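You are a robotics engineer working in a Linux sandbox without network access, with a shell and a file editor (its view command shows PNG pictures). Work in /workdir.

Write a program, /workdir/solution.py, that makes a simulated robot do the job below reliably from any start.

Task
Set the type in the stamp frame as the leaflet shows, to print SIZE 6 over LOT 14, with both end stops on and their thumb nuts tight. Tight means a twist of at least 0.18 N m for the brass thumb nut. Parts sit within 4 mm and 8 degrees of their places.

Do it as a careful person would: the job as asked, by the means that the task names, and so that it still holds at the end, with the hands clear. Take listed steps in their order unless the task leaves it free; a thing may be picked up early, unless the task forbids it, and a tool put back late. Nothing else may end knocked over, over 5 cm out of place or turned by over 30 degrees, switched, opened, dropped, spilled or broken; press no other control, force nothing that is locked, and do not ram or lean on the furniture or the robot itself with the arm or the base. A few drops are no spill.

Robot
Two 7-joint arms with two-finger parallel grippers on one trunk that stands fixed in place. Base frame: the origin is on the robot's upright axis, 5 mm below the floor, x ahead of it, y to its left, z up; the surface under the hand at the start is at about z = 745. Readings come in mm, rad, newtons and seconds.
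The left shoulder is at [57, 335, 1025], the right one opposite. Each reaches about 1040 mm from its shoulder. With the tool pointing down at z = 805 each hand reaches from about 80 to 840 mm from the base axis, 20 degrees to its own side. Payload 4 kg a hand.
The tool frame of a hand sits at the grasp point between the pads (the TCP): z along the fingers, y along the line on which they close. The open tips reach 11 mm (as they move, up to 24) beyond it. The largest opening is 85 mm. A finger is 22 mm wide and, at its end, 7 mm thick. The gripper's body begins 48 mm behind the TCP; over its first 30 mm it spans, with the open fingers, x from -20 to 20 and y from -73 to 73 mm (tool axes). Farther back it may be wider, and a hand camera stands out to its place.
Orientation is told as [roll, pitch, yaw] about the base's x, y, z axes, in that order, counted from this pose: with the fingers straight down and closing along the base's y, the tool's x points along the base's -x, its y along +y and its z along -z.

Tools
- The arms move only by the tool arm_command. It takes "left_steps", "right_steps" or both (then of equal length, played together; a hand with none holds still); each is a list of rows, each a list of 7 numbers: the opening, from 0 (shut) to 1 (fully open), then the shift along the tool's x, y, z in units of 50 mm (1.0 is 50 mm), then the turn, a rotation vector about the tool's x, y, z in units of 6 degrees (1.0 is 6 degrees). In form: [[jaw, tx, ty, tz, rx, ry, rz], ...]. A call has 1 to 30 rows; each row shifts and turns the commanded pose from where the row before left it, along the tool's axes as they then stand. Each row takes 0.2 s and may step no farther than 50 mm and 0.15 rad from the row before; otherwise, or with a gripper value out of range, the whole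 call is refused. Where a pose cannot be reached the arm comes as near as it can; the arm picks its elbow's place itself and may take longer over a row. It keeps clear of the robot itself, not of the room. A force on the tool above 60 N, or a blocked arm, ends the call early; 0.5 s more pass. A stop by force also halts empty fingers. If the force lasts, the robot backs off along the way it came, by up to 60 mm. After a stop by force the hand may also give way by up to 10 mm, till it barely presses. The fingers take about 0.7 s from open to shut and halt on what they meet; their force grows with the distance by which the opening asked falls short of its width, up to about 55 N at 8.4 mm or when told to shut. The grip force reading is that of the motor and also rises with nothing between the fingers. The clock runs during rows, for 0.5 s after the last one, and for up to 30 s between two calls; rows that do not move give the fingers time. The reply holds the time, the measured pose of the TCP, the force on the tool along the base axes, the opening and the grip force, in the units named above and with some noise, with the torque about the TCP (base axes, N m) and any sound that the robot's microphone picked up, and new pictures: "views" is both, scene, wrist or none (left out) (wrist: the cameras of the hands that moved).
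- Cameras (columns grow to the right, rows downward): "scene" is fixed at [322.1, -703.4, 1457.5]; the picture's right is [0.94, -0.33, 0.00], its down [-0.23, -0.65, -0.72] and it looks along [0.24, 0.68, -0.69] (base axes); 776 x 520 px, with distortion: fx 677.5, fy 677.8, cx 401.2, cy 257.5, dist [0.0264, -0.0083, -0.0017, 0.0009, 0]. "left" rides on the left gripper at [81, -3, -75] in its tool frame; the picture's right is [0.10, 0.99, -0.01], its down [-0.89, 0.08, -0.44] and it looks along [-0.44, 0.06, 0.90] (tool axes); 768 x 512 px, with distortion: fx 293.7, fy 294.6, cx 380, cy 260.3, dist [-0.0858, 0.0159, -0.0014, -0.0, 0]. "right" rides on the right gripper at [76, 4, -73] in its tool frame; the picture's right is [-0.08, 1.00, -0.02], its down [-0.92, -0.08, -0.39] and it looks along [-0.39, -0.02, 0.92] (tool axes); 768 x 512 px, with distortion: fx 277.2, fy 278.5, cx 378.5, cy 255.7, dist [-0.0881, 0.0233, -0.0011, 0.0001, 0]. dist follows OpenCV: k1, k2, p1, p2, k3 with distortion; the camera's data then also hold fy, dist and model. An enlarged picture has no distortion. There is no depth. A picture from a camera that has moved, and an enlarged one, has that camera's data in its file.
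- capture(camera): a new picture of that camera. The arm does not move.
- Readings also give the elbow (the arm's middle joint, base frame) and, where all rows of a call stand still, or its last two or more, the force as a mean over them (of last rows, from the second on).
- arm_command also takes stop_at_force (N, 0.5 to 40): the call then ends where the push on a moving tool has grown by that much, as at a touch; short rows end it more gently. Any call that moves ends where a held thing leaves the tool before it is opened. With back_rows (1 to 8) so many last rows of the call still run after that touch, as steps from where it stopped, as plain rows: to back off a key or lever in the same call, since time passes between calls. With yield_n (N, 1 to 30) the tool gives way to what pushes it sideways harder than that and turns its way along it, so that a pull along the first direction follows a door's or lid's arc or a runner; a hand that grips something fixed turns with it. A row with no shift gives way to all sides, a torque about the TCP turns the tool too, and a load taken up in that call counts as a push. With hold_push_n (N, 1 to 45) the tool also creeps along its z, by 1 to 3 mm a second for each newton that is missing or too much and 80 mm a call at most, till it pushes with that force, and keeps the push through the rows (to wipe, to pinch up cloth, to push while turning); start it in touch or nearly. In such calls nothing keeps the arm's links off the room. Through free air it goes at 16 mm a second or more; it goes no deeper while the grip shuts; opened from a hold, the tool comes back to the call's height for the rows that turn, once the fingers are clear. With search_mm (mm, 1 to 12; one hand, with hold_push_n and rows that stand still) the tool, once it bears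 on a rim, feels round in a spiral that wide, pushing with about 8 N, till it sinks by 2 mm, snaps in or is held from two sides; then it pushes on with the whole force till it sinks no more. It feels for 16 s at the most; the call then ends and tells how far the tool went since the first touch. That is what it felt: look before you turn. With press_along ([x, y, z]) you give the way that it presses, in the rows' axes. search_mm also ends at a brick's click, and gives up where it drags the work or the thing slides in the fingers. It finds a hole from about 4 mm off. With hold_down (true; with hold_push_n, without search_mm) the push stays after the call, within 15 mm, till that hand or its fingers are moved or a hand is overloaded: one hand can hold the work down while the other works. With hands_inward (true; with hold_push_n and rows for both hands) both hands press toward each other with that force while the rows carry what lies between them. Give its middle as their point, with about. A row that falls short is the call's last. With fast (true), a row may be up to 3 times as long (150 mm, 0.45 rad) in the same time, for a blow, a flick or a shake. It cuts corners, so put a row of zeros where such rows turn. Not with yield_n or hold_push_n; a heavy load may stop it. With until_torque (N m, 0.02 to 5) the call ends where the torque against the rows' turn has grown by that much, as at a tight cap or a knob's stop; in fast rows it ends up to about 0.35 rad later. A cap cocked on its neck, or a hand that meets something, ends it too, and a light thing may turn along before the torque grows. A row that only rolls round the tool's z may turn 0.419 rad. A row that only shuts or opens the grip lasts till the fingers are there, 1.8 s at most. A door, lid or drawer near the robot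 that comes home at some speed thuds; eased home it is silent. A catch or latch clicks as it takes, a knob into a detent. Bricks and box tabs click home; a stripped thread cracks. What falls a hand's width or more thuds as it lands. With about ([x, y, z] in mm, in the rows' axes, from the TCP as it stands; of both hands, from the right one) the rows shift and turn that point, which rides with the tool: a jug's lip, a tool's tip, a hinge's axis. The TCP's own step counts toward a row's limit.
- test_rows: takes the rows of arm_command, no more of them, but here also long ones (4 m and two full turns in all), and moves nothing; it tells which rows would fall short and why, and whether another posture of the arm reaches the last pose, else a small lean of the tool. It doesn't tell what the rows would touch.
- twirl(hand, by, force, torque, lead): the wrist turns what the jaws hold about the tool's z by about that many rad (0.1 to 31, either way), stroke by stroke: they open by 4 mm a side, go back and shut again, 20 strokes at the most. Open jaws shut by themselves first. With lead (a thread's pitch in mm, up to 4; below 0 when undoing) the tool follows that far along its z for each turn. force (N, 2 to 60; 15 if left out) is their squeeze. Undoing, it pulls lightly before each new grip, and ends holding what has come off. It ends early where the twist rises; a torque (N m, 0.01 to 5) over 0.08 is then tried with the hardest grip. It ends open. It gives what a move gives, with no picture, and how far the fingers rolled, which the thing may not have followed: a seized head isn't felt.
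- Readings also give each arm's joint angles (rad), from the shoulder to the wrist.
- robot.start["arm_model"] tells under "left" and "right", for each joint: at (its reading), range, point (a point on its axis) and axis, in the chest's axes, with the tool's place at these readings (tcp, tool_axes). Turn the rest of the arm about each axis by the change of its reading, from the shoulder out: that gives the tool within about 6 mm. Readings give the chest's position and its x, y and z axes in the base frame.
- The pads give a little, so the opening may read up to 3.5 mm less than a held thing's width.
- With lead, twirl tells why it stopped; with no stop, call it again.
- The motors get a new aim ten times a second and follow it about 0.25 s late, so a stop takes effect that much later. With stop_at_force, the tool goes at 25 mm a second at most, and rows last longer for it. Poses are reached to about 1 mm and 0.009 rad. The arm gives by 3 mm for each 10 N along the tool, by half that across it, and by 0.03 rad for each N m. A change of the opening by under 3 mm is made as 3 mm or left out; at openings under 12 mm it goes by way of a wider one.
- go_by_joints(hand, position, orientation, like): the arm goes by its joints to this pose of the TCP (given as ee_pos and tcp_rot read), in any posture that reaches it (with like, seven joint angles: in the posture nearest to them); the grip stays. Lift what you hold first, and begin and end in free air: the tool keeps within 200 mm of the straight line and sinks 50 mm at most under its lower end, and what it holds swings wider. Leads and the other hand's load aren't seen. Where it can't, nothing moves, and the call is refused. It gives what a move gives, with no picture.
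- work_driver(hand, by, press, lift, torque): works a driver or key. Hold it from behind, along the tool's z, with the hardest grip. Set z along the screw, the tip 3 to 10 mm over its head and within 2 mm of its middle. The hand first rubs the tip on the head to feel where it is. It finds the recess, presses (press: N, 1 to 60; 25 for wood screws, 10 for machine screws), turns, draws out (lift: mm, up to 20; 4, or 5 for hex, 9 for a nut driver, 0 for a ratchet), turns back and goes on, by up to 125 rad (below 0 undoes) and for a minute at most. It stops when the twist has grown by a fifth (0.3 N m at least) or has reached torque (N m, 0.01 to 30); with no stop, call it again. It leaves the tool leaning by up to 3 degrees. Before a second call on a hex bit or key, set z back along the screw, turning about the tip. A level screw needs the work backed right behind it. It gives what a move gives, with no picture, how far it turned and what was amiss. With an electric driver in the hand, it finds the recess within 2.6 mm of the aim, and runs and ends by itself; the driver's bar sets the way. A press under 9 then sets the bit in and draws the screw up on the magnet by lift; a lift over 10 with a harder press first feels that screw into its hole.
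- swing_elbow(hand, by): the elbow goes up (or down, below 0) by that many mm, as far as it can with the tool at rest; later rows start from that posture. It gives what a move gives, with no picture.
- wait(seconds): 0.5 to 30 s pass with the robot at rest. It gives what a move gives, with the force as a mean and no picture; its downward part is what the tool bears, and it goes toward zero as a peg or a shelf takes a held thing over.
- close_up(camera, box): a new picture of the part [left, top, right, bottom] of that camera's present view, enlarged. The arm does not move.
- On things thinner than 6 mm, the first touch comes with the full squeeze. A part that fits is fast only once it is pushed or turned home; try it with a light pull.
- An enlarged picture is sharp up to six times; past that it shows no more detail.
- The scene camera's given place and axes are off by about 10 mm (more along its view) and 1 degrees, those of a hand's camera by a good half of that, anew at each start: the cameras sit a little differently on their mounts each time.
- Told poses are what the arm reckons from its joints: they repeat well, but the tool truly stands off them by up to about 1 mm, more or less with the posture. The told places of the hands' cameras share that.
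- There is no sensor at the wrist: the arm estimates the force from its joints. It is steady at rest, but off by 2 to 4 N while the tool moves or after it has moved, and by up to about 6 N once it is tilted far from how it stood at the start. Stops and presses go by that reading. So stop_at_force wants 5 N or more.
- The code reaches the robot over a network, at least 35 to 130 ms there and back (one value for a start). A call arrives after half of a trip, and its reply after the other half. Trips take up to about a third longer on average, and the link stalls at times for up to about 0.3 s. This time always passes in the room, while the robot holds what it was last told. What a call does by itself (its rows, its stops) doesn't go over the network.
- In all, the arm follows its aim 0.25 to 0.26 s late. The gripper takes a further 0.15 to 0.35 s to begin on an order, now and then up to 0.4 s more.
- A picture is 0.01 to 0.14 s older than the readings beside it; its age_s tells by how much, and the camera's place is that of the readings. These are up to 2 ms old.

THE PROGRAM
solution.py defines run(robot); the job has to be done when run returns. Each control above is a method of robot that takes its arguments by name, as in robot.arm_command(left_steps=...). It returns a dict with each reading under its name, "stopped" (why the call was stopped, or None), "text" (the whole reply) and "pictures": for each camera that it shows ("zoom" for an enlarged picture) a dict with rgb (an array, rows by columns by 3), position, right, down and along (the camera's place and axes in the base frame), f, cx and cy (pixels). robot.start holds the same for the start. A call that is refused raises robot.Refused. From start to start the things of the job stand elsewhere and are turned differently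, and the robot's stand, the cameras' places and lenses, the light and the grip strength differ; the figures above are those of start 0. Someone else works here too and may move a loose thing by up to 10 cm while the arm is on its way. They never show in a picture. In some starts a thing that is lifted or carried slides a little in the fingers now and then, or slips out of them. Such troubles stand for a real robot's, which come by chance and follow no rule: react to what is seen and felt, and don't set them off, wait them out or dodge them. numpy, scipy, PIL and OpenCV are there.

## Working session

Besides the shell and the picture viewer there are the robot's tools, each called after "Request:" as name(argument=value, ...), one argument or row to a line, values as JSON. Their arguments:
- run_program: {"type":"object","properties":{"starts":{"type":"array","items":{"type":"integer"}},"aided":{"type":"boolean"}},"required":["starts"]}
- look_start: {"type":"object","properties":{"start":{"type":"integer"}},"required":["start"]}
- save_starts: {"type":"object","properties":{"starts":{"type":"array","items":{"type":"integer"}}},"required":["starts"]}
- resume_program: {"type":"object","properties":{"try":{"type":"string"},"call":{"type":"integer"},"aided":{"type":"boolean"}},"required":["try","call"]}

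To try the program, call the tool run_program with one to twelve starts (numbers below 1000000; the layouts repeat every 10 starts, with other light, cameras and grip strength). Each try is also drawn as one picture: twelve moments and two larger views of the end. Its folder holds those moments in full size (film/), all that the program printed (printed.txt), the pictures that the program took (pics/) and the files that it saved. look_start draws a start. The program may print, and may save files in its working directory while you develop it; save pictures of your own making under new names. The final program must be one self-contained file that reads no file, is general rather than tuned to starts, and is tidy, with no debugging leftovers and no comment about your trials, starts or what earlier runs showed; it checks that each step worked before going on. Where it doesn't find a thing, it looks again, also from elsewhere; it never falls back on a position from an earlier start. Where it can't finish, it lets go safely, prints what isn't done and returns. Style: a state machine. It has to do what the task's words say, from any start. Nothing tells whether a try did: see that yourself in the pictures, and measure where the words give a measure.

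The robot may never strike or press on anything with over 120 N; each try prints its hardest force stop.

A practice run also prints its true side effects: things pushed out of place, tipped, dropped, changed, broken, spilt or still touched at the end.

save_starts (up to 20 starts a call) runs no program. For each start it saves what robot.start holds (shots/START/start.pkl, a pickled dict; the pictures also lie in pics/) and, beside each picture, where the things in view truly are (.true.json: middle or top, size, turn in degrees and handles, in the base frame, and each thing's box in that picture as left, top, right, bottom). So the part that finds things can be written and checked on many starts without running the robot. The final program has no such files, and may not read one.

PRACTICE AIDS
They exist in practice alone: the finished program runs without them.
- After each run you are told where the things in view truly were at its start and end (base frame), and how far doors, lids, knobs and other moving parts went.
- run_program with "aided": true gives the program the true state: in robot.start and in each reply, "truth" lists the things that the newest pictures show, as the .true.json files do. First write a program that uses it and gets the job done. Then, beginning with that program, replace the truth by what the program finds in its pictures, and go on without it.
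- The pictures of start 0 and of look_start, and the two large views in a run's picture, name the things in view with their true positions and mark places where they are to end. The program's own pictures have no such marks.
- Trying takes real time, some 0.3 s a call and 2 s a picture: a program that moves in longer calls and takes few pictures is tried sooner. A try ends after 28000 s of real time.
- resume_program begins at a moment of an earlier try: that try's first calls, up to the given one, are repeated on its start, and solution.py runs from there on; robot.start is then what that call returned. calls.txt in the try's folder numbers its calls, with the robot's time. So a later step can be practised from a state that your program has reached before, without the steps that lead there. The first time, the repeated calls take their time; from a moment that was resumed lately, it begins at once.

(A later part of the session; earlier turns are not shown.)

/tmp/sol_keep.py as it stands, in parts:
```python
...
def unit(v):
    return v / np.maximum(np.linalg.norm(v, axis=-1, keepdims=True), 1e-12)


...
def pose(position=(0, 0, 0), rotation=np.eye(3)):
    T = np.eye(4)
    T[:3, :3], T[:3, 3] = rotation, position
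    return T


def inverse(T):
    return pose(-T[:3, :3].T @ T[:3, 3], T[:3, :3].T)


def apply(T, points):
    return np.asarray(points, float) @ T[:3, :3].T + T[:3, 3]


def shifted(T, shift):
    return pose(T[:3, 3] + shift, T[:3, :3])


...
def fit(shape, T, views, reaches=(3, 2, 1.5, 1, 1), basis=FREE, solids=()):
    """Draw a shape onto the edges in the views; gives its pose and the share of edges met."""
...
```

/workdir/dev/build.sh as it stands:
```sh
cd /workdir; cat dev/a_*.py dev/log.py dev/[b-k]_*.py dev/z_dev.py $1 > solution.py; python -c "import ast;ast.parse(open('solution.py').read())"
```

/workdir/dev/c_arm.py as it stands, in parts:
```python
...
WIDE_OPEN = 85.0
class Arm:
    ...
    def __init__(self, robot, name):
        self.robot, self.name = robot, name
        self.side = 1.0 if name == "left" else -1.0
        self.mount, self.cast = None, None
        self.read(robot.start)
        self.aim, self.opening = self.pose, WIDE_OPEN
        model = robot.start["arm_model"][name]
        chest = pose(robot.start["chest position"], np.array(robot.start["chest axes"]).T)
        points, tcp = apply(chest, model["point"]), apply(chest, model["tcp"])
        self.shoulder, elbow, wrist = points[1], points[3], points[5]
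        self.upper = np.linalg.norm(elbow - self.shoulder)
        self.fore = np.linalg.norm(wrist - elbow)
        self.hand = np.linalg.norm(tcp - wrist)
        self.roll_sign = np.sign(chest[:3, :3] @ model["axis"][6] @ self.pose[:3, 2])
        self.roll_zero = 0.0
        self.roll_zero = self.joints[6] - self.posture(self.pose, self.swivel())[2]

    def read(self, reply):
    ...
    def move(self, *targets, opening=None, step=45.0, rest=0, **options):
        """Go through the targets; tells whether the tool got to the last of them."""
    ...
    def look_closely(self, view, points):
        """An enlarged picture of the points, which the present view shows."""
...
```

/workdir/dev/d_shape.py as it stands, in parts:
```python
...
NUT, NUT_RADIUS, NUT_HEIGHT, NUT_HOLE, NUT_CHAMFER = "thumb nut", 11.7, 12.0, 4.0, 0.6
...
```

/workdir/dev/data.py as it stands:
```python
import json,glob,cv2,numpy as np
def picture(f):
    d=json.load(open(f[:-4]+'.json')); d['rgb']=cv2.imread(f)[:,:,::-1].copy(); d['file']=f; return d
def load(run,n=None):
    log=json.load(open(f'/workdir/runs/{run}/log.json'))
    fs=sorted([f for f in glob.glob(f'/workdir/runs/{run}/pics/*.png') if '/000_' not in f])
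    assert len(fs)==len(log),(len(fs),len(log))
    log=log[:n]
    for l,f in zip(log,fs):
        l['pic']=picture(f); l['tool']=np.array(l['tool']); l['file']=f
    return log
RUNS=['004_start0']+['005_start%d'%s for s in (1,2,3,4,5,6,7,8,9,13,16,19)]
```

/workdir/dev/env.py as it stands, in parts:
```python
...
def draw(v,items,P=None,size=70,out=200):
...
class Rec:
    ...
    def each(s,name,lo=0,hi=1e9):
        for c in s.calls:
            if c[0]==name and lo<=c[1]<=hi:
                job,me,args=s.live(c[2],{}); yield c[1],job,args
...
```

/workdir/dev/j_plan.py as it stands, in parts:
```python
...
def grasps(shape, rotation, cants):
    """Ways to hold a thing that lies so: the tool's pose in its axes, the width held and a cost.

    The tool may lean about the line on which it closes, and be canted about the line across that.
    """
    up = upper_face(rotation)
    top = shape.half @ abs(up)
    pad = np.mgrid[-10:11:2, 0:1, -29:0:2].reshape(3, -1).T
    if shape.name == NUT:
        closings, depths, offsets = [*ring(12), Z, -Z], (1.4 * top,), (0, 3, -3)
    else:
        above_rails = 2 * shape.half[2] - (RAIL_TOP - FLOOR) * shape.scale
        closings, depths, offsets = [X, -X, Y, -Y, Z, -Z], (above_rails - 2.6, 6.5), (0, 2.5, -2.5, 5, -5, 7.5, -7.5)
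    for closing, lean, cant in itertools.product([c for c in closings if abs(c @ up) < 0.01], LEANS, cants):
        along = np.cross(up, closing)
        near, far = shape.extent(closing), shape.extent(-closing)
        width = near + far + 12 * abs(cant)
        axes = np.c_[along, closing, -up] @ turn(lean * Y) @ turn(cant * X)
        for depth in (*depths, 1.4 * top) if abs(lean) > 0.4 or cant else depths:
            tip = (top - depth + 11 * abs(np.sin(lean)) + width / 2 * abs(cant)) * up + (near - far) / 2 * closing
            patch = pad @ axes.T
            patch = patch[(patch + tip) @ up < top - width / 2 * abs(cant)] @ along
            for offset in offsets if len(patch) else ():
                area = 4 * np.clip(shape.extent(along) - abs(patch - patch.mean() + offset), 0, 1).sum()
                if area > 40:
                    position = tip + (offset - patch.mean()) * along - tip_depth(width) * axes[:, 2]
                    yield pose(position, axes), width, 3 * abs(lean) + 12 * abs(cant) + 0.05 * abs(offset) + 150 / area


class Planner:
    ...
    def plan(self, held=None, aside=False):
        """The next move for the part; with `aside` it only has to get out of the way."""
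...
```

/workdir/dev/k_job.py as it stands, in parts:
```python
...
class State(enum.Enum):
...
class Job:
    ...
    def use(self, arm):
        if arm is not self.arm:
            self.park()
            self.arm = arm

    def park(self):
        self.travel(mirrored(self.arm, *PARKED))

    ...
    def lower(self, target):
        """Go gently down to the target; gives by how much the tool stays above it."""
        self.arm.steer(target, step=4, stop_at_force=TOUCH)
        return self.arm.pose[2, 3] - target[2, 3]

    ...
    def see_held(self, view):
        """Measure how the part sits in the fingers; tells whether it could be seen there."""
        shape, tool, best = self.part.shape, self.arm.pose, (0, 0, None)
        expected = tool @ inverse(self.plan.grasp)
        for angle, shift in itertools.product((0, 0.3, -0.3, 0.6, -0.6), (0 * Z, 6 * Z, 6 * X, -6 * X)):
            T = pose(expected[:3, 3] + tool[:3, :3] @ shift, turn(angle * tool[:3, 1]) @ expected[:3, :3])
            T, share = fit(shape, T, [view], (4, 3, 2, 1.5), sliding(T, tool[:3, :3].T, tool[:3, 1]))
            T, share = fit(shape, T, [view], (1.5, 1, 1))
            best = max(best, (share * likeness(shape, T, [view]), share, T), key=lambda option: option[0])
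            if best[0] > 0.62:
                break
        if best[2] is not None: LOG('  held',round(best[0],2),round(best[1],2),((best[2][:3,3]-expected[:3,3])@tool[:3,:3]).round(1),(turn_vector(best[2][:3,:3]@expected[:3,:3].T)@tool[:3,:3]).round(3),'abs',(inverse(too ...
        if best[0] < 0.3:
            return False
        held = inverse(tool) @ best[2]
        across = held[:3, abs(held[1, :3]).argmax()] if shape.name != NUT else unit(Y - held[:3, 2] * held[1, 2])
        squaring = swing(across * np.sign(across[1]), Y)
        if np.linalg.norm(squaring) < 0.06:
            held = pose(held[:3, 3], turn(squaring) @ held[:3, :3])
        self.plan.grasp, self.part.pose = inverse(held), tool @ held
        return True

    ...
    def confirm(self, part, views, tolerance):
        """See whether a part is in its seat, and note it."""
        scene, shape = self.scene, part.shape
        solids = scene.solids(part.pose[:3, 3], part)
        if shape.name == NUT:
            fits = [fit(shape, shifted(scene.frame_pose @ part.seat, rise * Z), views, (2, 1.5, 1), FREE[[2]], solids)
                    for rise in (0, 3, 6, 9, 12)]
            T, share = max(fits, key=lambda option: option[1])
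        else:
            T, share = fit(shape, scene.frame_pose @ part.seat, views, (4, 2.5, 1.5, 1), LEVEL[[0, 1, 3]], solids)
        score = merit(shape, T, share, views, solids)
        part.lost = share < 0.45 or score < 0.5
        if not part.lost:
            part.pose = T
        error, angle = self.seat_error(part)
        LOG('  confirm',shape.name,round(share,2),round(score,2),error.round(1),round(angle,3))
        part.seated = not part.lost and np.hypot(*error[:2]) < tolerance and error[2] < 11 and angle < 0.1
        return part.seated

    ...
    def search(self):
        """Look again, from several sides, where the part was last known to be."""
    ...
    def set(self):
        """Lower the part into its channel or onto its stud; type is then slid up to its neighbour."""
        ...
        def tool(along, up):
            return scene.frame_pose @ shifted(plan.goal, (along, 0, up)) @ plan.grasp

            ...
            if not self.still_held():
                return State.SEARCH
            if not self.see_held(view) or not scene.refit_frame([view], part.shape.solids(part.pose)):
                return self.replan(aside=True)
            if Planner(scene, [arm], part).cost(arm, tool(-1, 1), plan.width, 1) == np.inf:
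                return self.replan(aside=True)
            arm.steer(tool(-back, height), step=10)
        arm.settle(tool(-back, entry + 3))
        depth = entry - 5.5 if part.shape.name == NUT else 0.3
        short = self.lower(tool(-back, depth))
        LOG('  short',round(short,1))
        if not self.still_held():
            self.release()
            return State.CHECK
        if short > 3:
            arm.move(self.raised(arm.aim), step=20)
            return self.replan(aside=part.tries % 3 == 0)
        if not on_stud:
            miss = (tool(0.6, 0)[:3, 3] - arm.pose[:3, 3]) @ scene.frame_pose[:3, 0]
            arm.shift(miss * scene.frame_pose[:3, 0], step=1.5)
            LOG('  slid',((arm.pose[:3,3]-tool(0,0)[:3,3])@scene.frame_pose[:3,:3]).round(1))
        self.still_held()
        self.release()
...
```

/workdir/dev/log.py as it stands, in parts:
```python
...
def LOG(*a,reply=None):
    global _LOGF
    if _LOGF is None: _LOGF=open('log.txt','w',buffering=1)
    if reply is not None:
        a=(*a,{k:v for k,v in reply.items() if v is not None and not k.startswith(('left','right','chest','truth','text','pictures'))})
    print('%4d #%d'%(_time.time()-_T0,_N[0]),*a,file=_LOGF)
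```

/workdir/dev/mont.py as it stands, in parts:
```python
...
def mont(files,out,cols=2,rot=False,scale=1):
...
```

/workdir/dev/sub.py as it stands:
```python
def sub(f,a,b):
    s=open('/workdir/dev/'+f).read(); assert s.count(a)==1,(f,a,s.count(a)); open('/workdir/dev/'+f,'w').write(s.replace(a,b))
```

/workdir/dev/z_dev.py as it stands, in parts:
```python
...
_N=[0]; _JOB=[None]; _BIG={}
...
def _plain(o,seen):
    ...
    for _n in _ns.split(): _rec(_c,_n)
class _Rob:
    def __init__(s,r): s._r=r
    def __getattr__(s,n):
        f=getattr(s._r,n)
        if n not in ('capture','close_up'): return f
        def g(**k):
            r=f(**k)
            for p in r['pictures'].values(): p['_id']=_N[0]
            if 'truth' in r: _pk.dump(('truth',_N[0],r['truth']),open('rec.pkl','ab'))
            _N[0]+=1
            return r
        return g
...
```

```bash
cd /workdir && python - <<'E'
exec(open('/workdir/dev/sub.py').read())
sub('k_job.py','''        expected = tool @ inverse(self.plan.grasp)
''','''        expected = tool @ inverse(self.plan.grasp)
        zoom = self.arm.look_closely(view, apply(expected, 1.2 * shape.surface))
        LOG('  zoom',_rec_zoom(self,zoom))
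''')
sub('k_job.py','''            T, share = fit(shape, T, [view], (1.5, 1, 1))
''','''            T, share = fit(shape, T, [zoom], (1.5, 1, 1))
''')
sub('k_job.py','''        held = inverse(tool) @ best[2]
''','''        sight, shift = unit(expected[:3, 3] - view.eye), best[2][:3, 3] - expected[:3, 3]
        unmoved = np.linalg.norm(np.cross(shift, sight)) < 1.5 and abs(shift @ sight) < 3
        held = inverse(tool) @ shifted(best[2], -0.8 * unmoved * (shift @ sight) * sight)
''')
sub('k_job.py','part.lost = share < 0.45 or score < 0.5\n','part.lost = share < 0.45 or score < (0.3 if part.seated else 0.5)\n')
sub('k_job.py','''        depth = entry - 5.5 if part.shape.name == NUT else 0.3
        short = self.lower(tool(-back, depth))
''','''        short = self.lower(tool(-back, entry - 8 if part.shape.name == NUT else -0.5))
''')
sub('k_job.py','if short > 3:','if short > 4:')
sub('k_job.py','''        self.park()
        return State.END''','''        self.park()
        for arm in self.arms:
            arm.move(arm.home)
        return State.END''')
sub('c_arm.py','self.aim, self.opening = self.pose, WIDE_OPEN','self.home, self.aim, self.opening = self.pose, self.pose, WIDE_OPEN')
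sub('j_plan.py','(1.4 * top,), (0, 3, -3)','(1.6 * top,), (0, 3, -3)')
s=open('dev/z_dev.py').read()
s=s.replace("class _Rob:","def _rec_zoom(job,zoom): _pk.dump(('zoom',_N[0],_plain([job,None,[zoom]],set()),{}),open('rec.pkl','ab'))\nclass _Rob:")
open('dev/z_dev.py','w').write(s)
E
sh dev/build.sh; cat > dev/short.sh <<'E'
# one line per step of a run's log
grep -v -E "  mv |  zoom" /workdir/runs/$1/log.txt | python -c "
import sys,re
o=''
for l in sys.stdin:
    w=l.split()
    if len(w)<3 or not w[1].startswith('#'): o+='\n'+l.rstrip()[:200]; continue
    k=w[2]; r=re.sub(r'\s+',' ',' '.join(w[3:])).replace('[ ','[').replace(' ]',']')
    if k=='plan': o+='\n%s %s %s'%(w[0],w[1],r.split('[[')[0].replace('True','T').replace('False','STAGE').replace('right','R').replace('left','L'))
    elif k in('SEARCH','SURVEY','INSPECT','RETIRE'): o+='\n%s %s %s %s'%(w[0],w[1],k,r)
    elif k=='pool': o+=' pool '+re.sub(r'array|[()\' ]','',r)[:150]
    elif k=='width' and abs(float(w[4]))>0.3: o+=' w'+w[4]
    elif k=='held':
        v=[float(x) for x in re.findall(r'-?\d+\.\d*',r)]
        if v[0]<0.6 or max(map(abs,v[2:5]))>1.5 or max(map(abs,v[5:8]))>0.05: o+=' HELD '+r.split('abs')[0]
    elif k=='frame' and '[' not in w[3] and float(w[3])<0.55: o+=' FRAME'+w[3]
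    elif k=='refit':
        v=[float(x) for x in re.findall(r'-?\d+\.\d*',r)]
        if v[0]<0.6 or v[1]<0.7 or max(map(abs,v[5:8]))>2: o+=' REFIT '+r
    elif k=='short' and abs(float(w[3]))>2: o+=' short'+w[3]
    elif k=='confirm':
        v=[float(x) for x in re.findall(r'-?\d+\.\d*',r)]
        if v[0]<0.6 or v[1]<0.6 or max(map(abs,v[2:4]))>1.2: o+=' CONF '+r
        elif 'nut' in r: o+=' z%s'%v[4]
    elif k=='twirl': o+=' tw('+('TQ ' if 'torque' in r else 'STOP ' if 'stopped' in r else '')+re.search(r'rolled.: ([-\d.]+)',r).group(1)+')'
print(o)
"
grep -E "  mv .*stopped" /workdir/runs/$1/log.txt | sed -E "s/ q \[[^]]*\]//; s/, 't':.*//; s/; the commanded.*//" | cut -c1-230
E
```

```text
(no output)
```

Request:
run_program(
  starts=[1,2,3,4],
)

```text
start 1: the program ran to its end; ended at 1047 s after 549 calls; force stops 0; side effects: none; picture: runs/014_start1/film.png
truly, at the start (base frame, mm): stamp frame middle [544.0, -19.0, 770.0], turned -90.0 degrees; letter s block middle [876.0, -205.0, 757.0], turned -65.0 degrees; letter i block middle [650.0, 3.0, 757.0], turned 33.0 degrees; letter z block middle [739.0, -162.0, 765.0], turned -13.0 degrees; letter e block middle [697.0, 232.0, 765.0], turned 92.0 degrees; wide spacer middle [618.0, 315.0, 763.0], turned 52.0 degrees; figure six block middle [715.0, 38.0, 757.0], turned 5.0 degrees; letter l block middle [657.0, 85.0, 757.0], turned -24.0 degrees; letter o block middle [494.0, 184.0, 757.0], turned -157.0 degrees; letter t block middle [582.0, 155.0, 762.0], turned -54.0 degrees; narrow spacer middle [652.0, -62.0, 755.0], turned 12.0 degrees; figure one block middle [694.0, 315.0, 765.0], turned -88.0 degrees; figure four block middle [769.0, -251.0, 765.0], turned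 -64.0 degrees; end stop middle [771.0, 161.0, 763.0], turned 127.0 degrees; end stop middle [537.0, -328.0, 755.0], turned -177.0 degrees; brass thumb nut middle [662.0, 309.0, 759.0], turned -36.0 degrees
truly, at the end (base frame, mm): stamp frame middle [544.0, -19.0, 770.0], turned -90.0 degrees; letter s block middle [577.0, -89.0, 773.0], turned -90.0 degrees; letter i block middle [577.0, -73.0, 773.0], turned -90.0 degrees; letter z block middle [577.0, -55.0, 773.0], turned -90.0 degrees; letter e block middle [577.0, -34.0, 773.0], turned -90.0 degrees; wide spacer middle [577.0, -12.0, 771.0], turned -90.0 degrees; figure six block middle [577.0, 13.0, 773.0], turned -90.0 degrees; letter l block middle [512.0, -90.0, 773.0], turned -90.0 degrees; letter o block middle [512.0, -68.0, 773.0], turned -90.0 degrees; letter t block middle [512.0, -42.0, 773.0], turned -90.0 degrees; narrow spacer middle [512.0, -24.0, 771.0], turned 90.0 degrees; figure one block middle [512.0, -9.0, 773.0], turned -90.0 degrees; figure four block middle [511.0, 12.0, 773.0], turned -90.0 degrees; end stop middle [512.0, 43.0, 771.0], turned 90.0 degrees; end stop middle [577.0, 44.0, 771.0], turned -90.0 degrees; brass thumb nut middle [576.0, 44.0, 788.0], turned -85.0 degrees
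SIZE 6 over LOT 14 is set and both nuts are tight.

start 2: the program ran to its end; ended at 1224 s after 612 calls; force stops 0; side effects: none; picture: runs/014_start2/film.png
truly, at the start (base frame, mm): stamp frame middle [519.0, 59.0, 759.0], turned -157.0 degrees; letter s block middle [731.0, 83.0, 745.0], turned -89.0 degrees; letter i block middle [548.0, -170.0, 753.0], turned -155.0 degrees; letter z block middle [714.0, -80.0, 753.0], turned -56.0 degrees; letter e block middle [739.0, 264.0, 753.0], turned -38.0 degrees; wide spacer middle [455.0, 194.0, 743.0], turned -82.0 degrees; figure six block middle [679.0, 107.0, 745.0], turned -145.0 degrees; letter l block middle [506.0, 322.0, 745.0], turned -65.0 degrees; letter o block middle [628.0, -232.0, 753.0], turned 76.0 degrees; letter t block middle [752.0, 137.0, 745.0], turned 67.0 degrees; narrow spacer middle [762.0, 33.0, 743.0], turned 26.0 degrees; figure one block middle [703.0, 360.0, 753.0], turned -134.0 degrees; figure four block middle [848.0, -215.0, 745.0], turned 176.0 degrees; end stop middle [712.0, 9.0, 743.0], turned 79.0 degrees; end stop middle [410.0, -286.0, 743.0], turned -7.0 degrees; brass thumb nut middle [372.0, 236.0, 739.0], turned -17.0 degrees
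truly, at the end (base frame, mm): stamp frame middle [519.0, 59.0, 759.0], turned -157.0 degrees; letter s block middle [467.0, 1.0, 761.0], turned -157.0 degrees; letter i block middle [483.0, 7.0, 761.0], turned -157.0 degrees; letter z block middle [498.0, 15.0, 761.0], turned -157.0 degrees; letter e block middle [518.0, 23.0, 761.0], turned -157.0 degrees; wide spacer middle [539.0, 32.0, 759.0], turned -157.0 degrees; figure six block middle [562.0, 42.0, 761.0], turned -157.0 degrees; letter l block middle [440.0, 61.0, 761.0], turned -157.0 degrees; letter o block middle [461.0, 70.0, 761.0], turned 23.0 degrees; letter t block middle [484.0, 81.0, 761.0], turned -157.0 degrees; narrow spacer middle [502.0, 88.0, 759.0], turned 23.0 degrees; figure one block middle [516.0, 94.0, 761.0], turned -157.0 degrees; figure four block middle [536.0, 102.0, 761.0], turned -157.0 degrees; end stop middle [566.0, 115.0, 759.0], turned 23.0 degrees; end stop middle [592.0, 54.0, 759.0], turned 24.0 degrees; brass thumb nut middle [565.0, 115.0, 776.0], turned 57.0 degrees
SIZE 6 over LOT 14 is set and both nuts are tight.

start 3: the program ran to its end; ended at 977 s after 514 calls; force stops 0; side effects: none; picture: runs/014_start3/film.png
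truly, at the start (base frame, mm): stamp frame middle [593.0, 96.0, 767.0], turned -82.0 degrees; letter s block middle [725.0, 105.0, 754.0], turned -81.0 degrees; letter i block middle [729.0, -9.0, 754.0], turned 22.0 degrees; letter z block middle [584.0, -277.0, 754.0], turned 96.0 degrees; letter e block middle [600.0, 348.0, 762.0], turned 39.0 degrees; wide spacer middle [733.0, 52.0, 753.0], turned -89.0 degrees; figure six block middle [633.0, 240.0, 762.0], turned 67.0 degrees; letter l block middle [828.0, 364.0, 754.0], turned -58.0 degrees; letter o block middle [405.0, 20.0, 754.0], turned -140.0 degrees; letter t block middle [682.0, 374.0, 762.0], turned 88.0 degrees; narrow spacer middle [774.0, -180.0, 753.0], turned 110.0 degrees; figure one block middle [724.0, 154.0, 754.0], turned -176.0 degrees; figure four block middle [824.0, -195.0, 754.0], turned -7.0 degrees; end stop middle [430.0, 231.0, 753.0], turned -122.0 degrees; end stop middle [392.0, -48.0, 753.0], turned 158.0 degrees; brass thumb nut middle [526.0, 322.0, 756.0], turned 47.0 degrees
truly, at the end (base frame, mm): stamp frame middle [593.0, 96.0, 767.0], turned -82.0 degrees; letter s block middle [632.0, 35.0, 769.0], turned -82.0 degrees; letter i block middle [629.0, 51.0, 769.0], turned 98.0 degrees; letter z block middle [628.0, 66.0, 769.0], turned 98.0 degrees; letter e block middle [625.0, 86.0, 769.0], turned -82.0 degrees; wide spacer middle [622.0, 107.0, 767.0], turned -82.0 degrees; figure six block middle [619.0, 129.0, 769.0], turned -82.0 degrees; letter l block middle [571.0, 26.0, 769.0], turned -82.0 degrees; letter o block middle [568.0, 47.0, 769.0], turned -82.0 degrees; letter t block middle [565.0, 70.0, 769.0], turned -82.0 degrees; narrow spacer middle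 [563.0, 88.0, 767.0], turned 98.0 degrees; figure one block middle [562.0, 101.0, 769.0], turned -82.0 degrees; figure four block middle [558.0, 120.0, 769.0], turned -82.0 degrees; end stop middle [615.0, 159.0, 767.0], turned -82.0 degrees; end stop middle [555.0, 150.0, 767.0], turned -83.0 degrees; brass thumb nut middle [555.0, 150.0, 783.0], turned -78.0 degrees
SIZE 6 over LOT 14 is set and both nuts are tight.

start 4: the program ran to its end; ended at 619 s after 374 calls; force stops 0; side effects: none; picture: runs/014_start4/film.png
truly, at the start (base frame, mm): stamp frame middle [507.0, 45.0, 759.0], turned -93.0 degrees; letter s block middle [798.0, -64.0, 746.0], turned 170.0 degrees; letter i block middle [639.0, -62.0, 746.0], turned -102.0 degrees; letter z block middle [702.0, -331.0, 746.0], turned -63.0 degrees; letter e block middle [577.0, 292.0, 746.0], turned -38.0 degrees; wide spacer middle [658.0, 21.0, 744.0], turned -5.0 degrees; figure six block middle [792.0, 3.0, 746.0], turned 12.0 degrees; letter l block middle [808.0, 217.0, 754.0], turned 178.0 degrees; letter o block middle [527.0, -316.0, 746.0], turned -23.0 degrees; letter t block middle [621.0, 185.0, 754.0], turned 93.0 degrees; narrow spacer middle [723.0, -40.0, 744.0], turned -47.0 degrees; figure one block middle [523.0, -137.0, 746.0], turned -157.0 degrees; figure four block middle [762.0, -182.0, 754.0], turned -89.0 degrees; end stop middle [670.0, 311.0, 752.0], turned 101.0 degrees; end stop middle [737.0, 61.0, 744.0], turned 67.0 degrees; brass thumb nut middle [708.0, 346.0, 741.0], turned -3.0 degrees
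truly, at the end (base frame, mm): stamp frame middle [507.0, 45.0, 759.0], turned -93.0 degrees; letter s block middle [538.0, -27.0, 762.0], turned -93.0 degrees; letter i block middle [359.0, 90.0, 739.0], turned 124.0 degrees; letter z block middle [702.0, -331.0, 746.0], turned -63.0 degrees; letter e block middle [577.0, 292.0, 746.0], turned -38.0 degrees; wide spacer middle [658.0, 21.0, 744.0], turned -5.0 degrees; figure six block middle [792.0, 3.0, 746.0], turned 12.0 degrees; letter l block middle [808.0, 217.0, 754.0], turned 178.0 degrees; letter o block middle [527.0, -316.0, 746.0], turned -23.0 degrees; letter t block middle [621.0, 185.0, 754.0], turned 93.0 degrees; narrow spacer middle [723.0, -40.0, 744.0], turned -47.0 degrees; figure one block middle [523.0, -137.0, 746.0], turned -157.0 degrees; figure four block middle [762.0, -182.0, 754.0], turned -89.0 degrees; end stop middle [670.0, 311.0, 752.0], turned 101.0 degrees; end stop middle [737.0, 61.0, 744.0], turned 67.0 degrees; brass thumb nut middle [708.0, 346.0, 741.0], turned -3.0 degrees
Not done: I, Z, E, wide spacer, 6, L, O, T, narrow spacer, 1, 4, end stop, end stop, thumb nut, thumb nut
```

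```bash
cd /workdir; for s in 1 2 3 4; do echo "=== $s"; sh dev/short.sh 014_start$s | grep -v -E "^[0-9]+ #[0-9]+ [A-Za-z0-9 ]+ [LR] T [0-4]\.[0-9] [0-9.]+ $"; done
```

```text
=== 1

0 #0 SURVEY None pool [L,0.98,[657.,85.,757.],T,0.97,[582.,156.,762.],6,0.97,[715.,38.,757.],E,0.95,[698.,232.,763.],I,0.95,[650.,4.,757.],O,0.95,[494.,184.,757.],4,0.94,[7
78 #14 S R STAGE 3.0 21.06 
125 #26 I R T 2.8 33.69  CONF I 0.79 1.02 [-1.7 0.4 -0.] 0.003
165 #40 E L T 1.8 33.69  w0.31 HELD 0.7 0.86 [2.2 1.7 -2.1] [-0.003 0.009 0.015]  short2.2
233 #61 L L T 1.0 33.69  HELD 0.79 0.92 [-0.8 0.4 1.6] [0.017 0.009 0.009] 
302 #84 SEARCH narrow spacer pool [narrowspacer,0.91,[683.,-39.,752.],narrowspacer,0.91,[683.,-39.,752.],narrowspacer,0.83,[682.,-39.,752.],narrowspacer,0.74,[683.,-39.,752.],narrowspa
322 #89 narrow spacer R STAGE 1.3 21.06  HELD 0.67 0.98 [-1.2 -1.2 2.] [0.001 -0.032 -0.005] 
339 #93 SEARCH narrow spacer pool [narrowspacer,0.92,[496.,165.,752.],narrowspacer,0.92,[496.,165.,752.],narrowspacer,0.75,[497.,165.,753.],narrowspacer,0.75,[495.,166.,754.],narrowspa
360 #98 narrow spacer L STAGE 5.2 33.69 
381 #103 narrow spacer L T 2.0 33.69  HELD 0.79 0.97 [-1.5 -0.8 3.6] [0.004 -0.04 -0.003] 
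400 #110 1 L T 2.6 33.69  HELD 0.83 0.95 [-0.7 -0.1 1.9] [-0.006 -0.008 -0.003] 
417 #117 4 R T 2.7 33.69  REFIT 4 0.18 0.0 [767.9 -250.8 764.9] [-1. -1.1 0.] 0.114
423 #119 SEARCH 4 pool [4,0.97,[695.,-202.,764.],4,0.51,[694.,-202.,764.],4,0.04,[561.,-323.,733.],4,0.03,[672.,-208.,766.],4,0.02,[564.,-322.,735.]]
457 #131 end stop R T 1.0 33.69  HELD 0.79 0.98 [-0.3 -0.7 5.1] [0.005 0.01 0.001] 
488 #142 SEARCH end stop pool [endstop,0.89,[768.,163.,763.],endstop,0.89,[768.,163.,763.],endstop,0.78,[825.,208.,790.],endstop,0.69,[825.,206.,789.],endstop,0.56,[833.,73.,752.]]
501 #147 end stop L T 1.9 33.69  CONF end stop 0.71 0.89 [-1.4 0.5 0.] 0.009
521 #155 thumb nut L T 0.9 24.64  z6.8 z6.3 tw(14.486) z3.3 z3.9 tw(13.265) z1.4 z1.9 tw(TQ 9.791) tw(TQ 0.035) z0.1
747 #168 thumb nut R T 2.6 24.64  w1.86 HELD 0.78 0.95 [0.8 0.7 -1.3] [0.029 -0.105 -0.003]  z5.2 z6.1 tw(17.104) z3.4 z3.3 tw(13.788) z1.2 z1.0 tw(TQ 7.086) tw(TQ 0.017) z-0.4
966 #181 INSPECT thumb nut CONF I 0.58 0.97 [0. 0.3 -0.] 0.036 z-0.4 z-0.3
975 #184 RETIRE thumb nut
 302 #84   mv r 11 [511.7 -16.2 849.3] err [102.7 -30.7  -0.5] 0.954 F [ 1.7 -1.   0.8] w 0.0  {'stopped': 'stopped in row 4 (right hand): the held thing left the tool
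 488 #142   mv l 3 [769.8 162.5 849.7] err [-1.1  0.6  0.2] 0.007 F [ 0.  -0.3 -0.8] w 0.0  {'stopped': 'stopped in row 3 (left hand): the held thing left the tool
=== 2

0 #0 SURVEY None pool [O,0.99,[628.,-232.,752.],O,0.99,[628.,-232.,752.],I,0.98,[548.,-170.,753.],6,0.97,[679.,107.,745.],L,0.97,[506.,321.,745.],E,0.97,[738.,263.,752.],T,
83 #14 S L T 2.6 34.29  w-0.39
118 #21 I R T 2.2 34.29  w-0.39 HELD 0.7 0.93 [-4.4 -0.3 5.5] [0.022 0.067 0.028]  CONF I 0.61 0.1 [-0.8 -0.5 0.2] 0.008
140 #28 SEARCH I CONF S 0.67 0.55 [-0.1 -0.2 0.] 0.004 pool [I,0.84,[486.,9.,761.],I,0.32,[556.,186.,728.],I,0.13,[557.,184.,729.],I,0.01,[437.,60.,745.],I,0.01,[435.,58.,745.]]
156 #33 I R T 2.1 34.29  HELD 0.7 0.93 [-4. -0.7 5.] [0.024 0.068 0.037]  CONF I 0.62 0.04 [-0.8 -0.7 0.1] 0.001
177 #40 SEARCH I CONF S 0.65 0.52 [-0.3 -0. 0.] 0.002 pool [I,0.85,[486.,9.,761.],I,0.27,[555.,190.,726.],I,0.26,[468.,21.,756.],I,0.19,[556.,186.,728.],I,0.15,[466.,15.,758.]]
191 #45 I R T 2.1 34.29  w-0.39 HELD 0.8 0.94 [-3.6 -0.1 4.5] [0.022 0.063 0.017]  HELD 0.67 0.96 [-1.5 -0. 0.9] [-0.007 0.733 -0.005]  HELD 0.81 0.97 [-2.6 -0.7 3.9] [0.042 -0.688 0.021] 
215 #53 SEARCH I pool [I,0.87,[363.,-38.,738.],I,0.62,[361.,-36.,735.],I,0.6,[365.,-44.,733.],I,0.59,[363.,-38.,738.],I,0.34,[362.,-37.,737.]]
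236 #58 I L STAGE 7.0 34.29  HELD 0.89 0.96 [-0.8 -0.7 3.2] [-0.005 0.042 -0.002] 
260 #63 I L T 3.5 34.29  HELD 0.65 0.91 [-1.6 -0.4 2.7] [0.008 0.055 0.011] 
302 #77 E L T 1.6 34.29  w-0.39
348 #91 6 L T 0.8 34.29  w-0.39
369 #98 L L T 1.0 34.29  REFIT L 0.25 0.0 [506.6 319.6 745.] [0.2 -0.9 0.] 0.022
373 #100 SEARCH L pool [L,0.99,[416.,323.,744.],L,0.27,[565.,366.,727.],L,0.16,[580.,423.,731.],L,0.11,[371.,239.,725.],L,0.08,[597.,470.,734.]]
431 #119 T L STAGE 1.9 23.79  HELD 0.85 0.91 [-0.9 -0.4 1.9] [0.003 0.039 -0.003] 
450 #124 T L T 0.9 34.29  w-0.39
470 #131 narrow spacer R T 4.5 34.29  w-0.39
515 #145 4 R STAGE 6.6 29.25 
520 #145 4 R STAGE 6.1 29.25  w-0.85 HELD 0.69 0.91 [-0.4 1.6 -0.2] [0.013 0.022 0.019] 
539 #150 4 R T 0.9 34.29  w-0.39
590 #165 end stop R T 2.5 34.29  HELD 0.81 0.98 [-0.7 0.5 1.9] [0.002 0.005 0.005] 
612 #173 thumb nut R T 1.2 25.07  w1.33 HELD 0.67 0.87 [-1.3 -0.2 0.7] [0.03 -0.093 0.002]  short2.4 z7.6 z7.5 tw(15.533) z3.5 z4.5 tw(13.439) z1.2 z2.3 tw(13.439) z-1.0 z0.2 tw(TQ 0.122) tw(TQ 0.017) z0.6
840 #188 thumb nut R T 1.7 25.07  w1.63 HELD 0.78 0.96 [1.8 0.3 -1.9] [-0.002 -0.004 -0.]  HELD 0.78 0.97 [1. 0.2 -1.7] [0.001 -0.006 0.]  z7.4 z6.0 tw(15.359) z4.6 z4.1 tw(13.265) z2.6 z2.0 tw(13.265) z0.3 z-0.4 tw(TQ 0.367) tw(TQ 0.017) z-0.1
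1086 #203 INSPECT thumb nut z-0.2 z-0.1
1094 #206 RETIRE thumb nut
 214 #53   mv r 7 [372.6 -56.8 757.4] err [ 0.4 -0.7 18.5] 0.014 F [1.7 1.2 1.2] w 33.9 {'stop_at_force': 8.0} {'stopped': "stopped in row 4 (right hand): the force on the tool changed by as much as was asked
=== 3

0 #0 SURVEY None pool [O,0.98,[405.,20.,754.],L,0.98,[829.,364.,753.],T,0.97,[682.,374.,761.],6,0.96,[633.,240.,760.],I,0.96,[729.,-9.,754.],E,0.94,[600.,348.,759.],4,0.91,
111 #21 I R T 5.0 31.5  HELD 0.78 0.94 [-1.5 0. 2.3] [0. 0.018 -0.012]  HELD 0.78 0.95 [-2.2 -0. 2.4] [0.004 -0.001 -0.013] 
135 #28 Z R T 2.2 31.5  HELD 0.82 0.91 [-0.8 0.7 0.2] [-0.027 -0.074 -0.015] 
157 #35 E L T 1.8 31.5  REFIT E 0.22 0.02 [598.8 346.7 759.5] [-0.4 -0.9 0.] 0.143
164 #37 SEARCH E pool [6,0.96,[633.,240.,761.],6,0.96,[633.,240.,761.],T,0.94,[683.,374.,760.],E,0.94,[572.,303.,761.],thumbnut,0.88,[526.,322.,756.],T,0.46,[682.,374.,760.
204 #49 wide spacer L T 3.5 31.5  HELD 0.78 0.98 [-1. -0.1 2.2] [0.002 -0.016 -0.006]  HELD 0.75 0.97 [-2.1 0.5 1.9] [0.005 0.024 -0.004] 
311 #84 narrow spacer R STAGE 3.2 13.49 
329 #89 narrow spacer R T 2.3 31.5  HELD 0.83 0.99 [-1.8 0. 2.1] [0.003 0.034 -0.002]  HELD 0.83 0.98 [-2. -0. 1.5] [0.002 -0.003 0.] 
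349 #96 1 L T 3.3 31.5  HELD 0.71 0.88 [-2. -0.7 2.1] [-0.002 0.008 0.002] 
375 #103 4 R STAGE 5.9 31.5 
454 #131 end stop L T 1.2 31.5  HELD 0.71 0.93 [-1.2 0.4 2.6] [0.002 -0.002 -0.007]  HELD 0.7 0.93 [-2.1 0. 1.5] [0.002 0. -0.001] 
478 #139 thumb nut L T 1.4 23.03  w1.27 z3.9 z3.9 tw(15.01) z2.9 z3.0 tw(16.406) z0.3 z0.5 tw(TQ 1.361) tw(TQ 0.017) z0.5
707 #152 thumb nut L T 0.8 23.03  z4.6 z4.3 tw(14.835) z2.5 z3.6 tw(13.265) z0.5 z0.7 tw(TQ 4.957) tw(TQ 0.017) z-0.6
939 #165 INSPECT thumb nut CONF Z 0.62 0.84 [1.3 -0. 0.] 0.003 CONF wide spacer 0.7 0.91 [1.4 -0. 0.] 0.02 CONF L 0.59 0.88 [0.9 0.3 0.] 0.004 z-0.4 z-0.6
947 #168 RETIRE thumb nut
 724 #158   mv l 3 [554.7 151.2 809.1] err [ 0.  -0.5 -0.4] 0.005 F [0.1 1.3 1.9] w 23.2 {'stop_at_force': 8.0} {'stopped': "stopped in row 3 (left hand): the force on the tool changed by as much as was asked
=== 4

0 #0 SURVEY None pool [T,0.99,[620.,184.,752.],O,0.96,[527.,-316.,745.],I,0.95,[639.,-62.,745.],L,0.94,[808.,216.,752.],4,0.94,[762.,-182.,753.],E,0.94,[577.,292.,745.],6,0
102 #21 I R T 1.9 34.36  HELD 0.69 0.95 [-3.9 0.7 4.1] [-0.004 0.057 -0.016]  HELD 0.64 0.82 [12.8 2.6 -6.5] [0.015 0.683 0.031]  HELD 0.61 0.81 [-10.6 -0.4 3.6] [0.017 -0.073 0.012]  REFIT I 0.22 0.03 [360.9 90.9 748.7] [1.3 1.3 0.] 0.146
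122 #30 SEARCH I pool [I,0.88,[355.,101.,739.],I,0.6,[352.,106.,733.],I,0.42,[166.,42.,729.],I,0.41,[166.,26.,729.],I,0.35,[355.,101.,739.]]
146 #35 I L STAGE 1.3 25.77 
162 #39 SEARCH I pool [I,0.75,[360.,90.,739.],I,0.62,[169.,70.,730.],I,0.6,[363.,85.,733.],I,0.59,[169.,73.,725.],I,0.56,[168.,57.,724.]]
183 #44 I L STAGE 1.3 25.77  REFIT I 0.25 0.01 [358.8 90.3 738.7] [-1. 0.5 0.] 0.005
191 #46 SEARCH I pool [I,0.89,[341.,11.,739.],I,0.78,[338.,15.,733.],I,0.42,[166.,24.,730.],I,0.41,[164.,63.,728.],I,0.38,[165.,39.,730.]]
211 #51 I L STAGE 1.5 25.77  HELD 0.69 0.92 [-0.8 1. 1.8] [-0.003 -0.022 -0.002] 
229 #55 SEARCH I pool [I,0.89,[361.,90.,739.],I,0.7,[361.,91.,738.],I,0.68,[363.,87.,734.],I,0.38,[161.,31.,728.],I,0.32,[191.,109.,747.]]
248 #60 I L STAGE 1.5 25.77 
266 #64 SEARCH I pool [I,0.72,[360.,90.,739.],I,0.64,[358.,95.,734.],I,0.32,[182.,75.,764.],I,0.26,[181.,79.,756.],I,0.22,[360.,90.,739.]]
284 #69 I R STAGE 1.7 25.77 
302 #73 SEARCH I pool [I,0.88,[359.,89.,739.],I,0.7,[361.,87.,735.],I,0.39,[359.,89.,739.],I,0.39,[163.,52.,728.],I,0.34,[219.,58.,768.]]
323 #78 I L STAGE 1.4 25.77 
338 #82 SEARCH I pool [I,0.78,[360.,90.,739.],I,0.64,[363.,84.,733.],I,0.3,[360.,90.,739.],I,0.14,[451.,-9.,737.],I,0.09,[450.,-17.,735.]]
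357 #87 I L STAGE 1.8 25.77 
376 #91 SEARCH I pool [I,0.74,[360.,89.,739.],I,0.59,[357.,94.,734.],I,0.37,[360.,90.,739.],I,0.27,[366.,77.,730.],I,0.2,[371.,72.,733.]]
395 #96 I L STAGE 1.6 25.77 
413 #100 SEARCH I pool [I,0.81,[360.,89.,739.],I,0.67,[358.,94.,734.],I,0.35,[181.,87.,763.],I,0.3,[179.,74.,763.],I,0.22,[360.,89.,739.]]
432 #105 I L STAGE 2.0 25.77 
447 #109 SEARCH I pool [I,0.89,[361.,89.,739.],I,0.66,[360.,89.,738.],I,0.59,[358.,94.,733.],I,0.18,[164.,50.,727.],I,0.17,[166.,283.,728.]]
465 #114 I R STAGE 1.8 34.36  HELD 0.52 0.72 [4.2 0.6 -4.8] [-0.013 0.147 -0.023] 
483 #118 SEARCH I pool [I,0.88,[362.,86.,739.],I,0.61,[362.,86.,738.],I,0.57,[359.,91.,733.],I,0.27,[368.,73.,730.],I,0.26,[368.,73.,730.]]
505 #123 I R STAGE 2.1 34.36  HELD 0.51 0.79 [-7.7 -0.4 9.6] [-0.002 0.02 -0.004] 
522 #127 SEARCH I pool [I,0.89,[359.,94.,739.],I,0.73,[362.,91.,735.],I,0.54,[360.,94.,738.],I,0.39,[163.,274.,727.],I,0.37,[163.,37.,728.]]
541 #132 I L STAGE 2.0 25.77 
558 #136 SEARCH I pool [I,0.88,[360.,89.,739.],I,0.69,[362.,86.,735.],I,0.47,[360.,89.,738.],I,0.38,[164.,-3.,728.],I,0.2,[192.,107.,765.]]
573 #141 RETIRE I
 482 #118   mv r 6 [360.6  91.8 759. ] err [-1.2 -1.4  4.7] 0.009 F [-1.7  1.1 -0.4] w 34.3 {'stop_at_force': 8.0} {'stopped': "stopped in row 6 (right hand): the force on the tool changed by as much as was asked
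```

```bash
cd /workdir && cat > /tmp/t.py <<'E'
exec(open('dev/env.py').read())
ims=[]
for run,lo,hi in (('014_start2',21,53),('014_start4',21,30)):
    R=Rec(run)
    for n,job,(z,) in R.each('zoom',lo,hi):
        e=job.arm.pose@inverse(job.plan.grasp)
        print(run,n,inverse(job.plan.grasp)[:3,2:].T.tolist().__repr__()[:0],inverse(job.plan.grasp)[:3,3],inverse(job.plan.grasp)[:3,2])
        ims.append(draw(z,[(job.part.shape,e)],e[:3,3],56,310))
mont(ims,'v/a.png',4)
E
python /tmp/t.py
```

```text
014_start2 25  [-7.39  0.03 24.13] [-0. -0. -1.]
014_start2 27  [-11.81  -0.25  29.58] [-0.07  0.   -1.  ]
014_start2 37  [-7.54  0.37 24.24] [-0.  0. -1.]
014_start2 39  [-11.5   -0.33  29.24] [-0.07  0.   -1.  ]
014_start2 49  [-8.02 -0.13 23.9 ] [ 0. -0. -1.]
014_start2 51  [-11.63  -0.25  28.36] [-0.06 -0.   -1.  ]
014_start2 53  [-12.28  -0.19  28.26] [-0.71 -0.   -0.7 ]
014_start4 25  [-7.48 -0.27 23.99] [ 0.  0. -1.]
014_start4 27  [-11.42   0.44  28.09] [-0.06  0.   -1.  ]
014_start4 29  [ 1.38  3.06 21.64] [-0.67  0.   -0.74]
```

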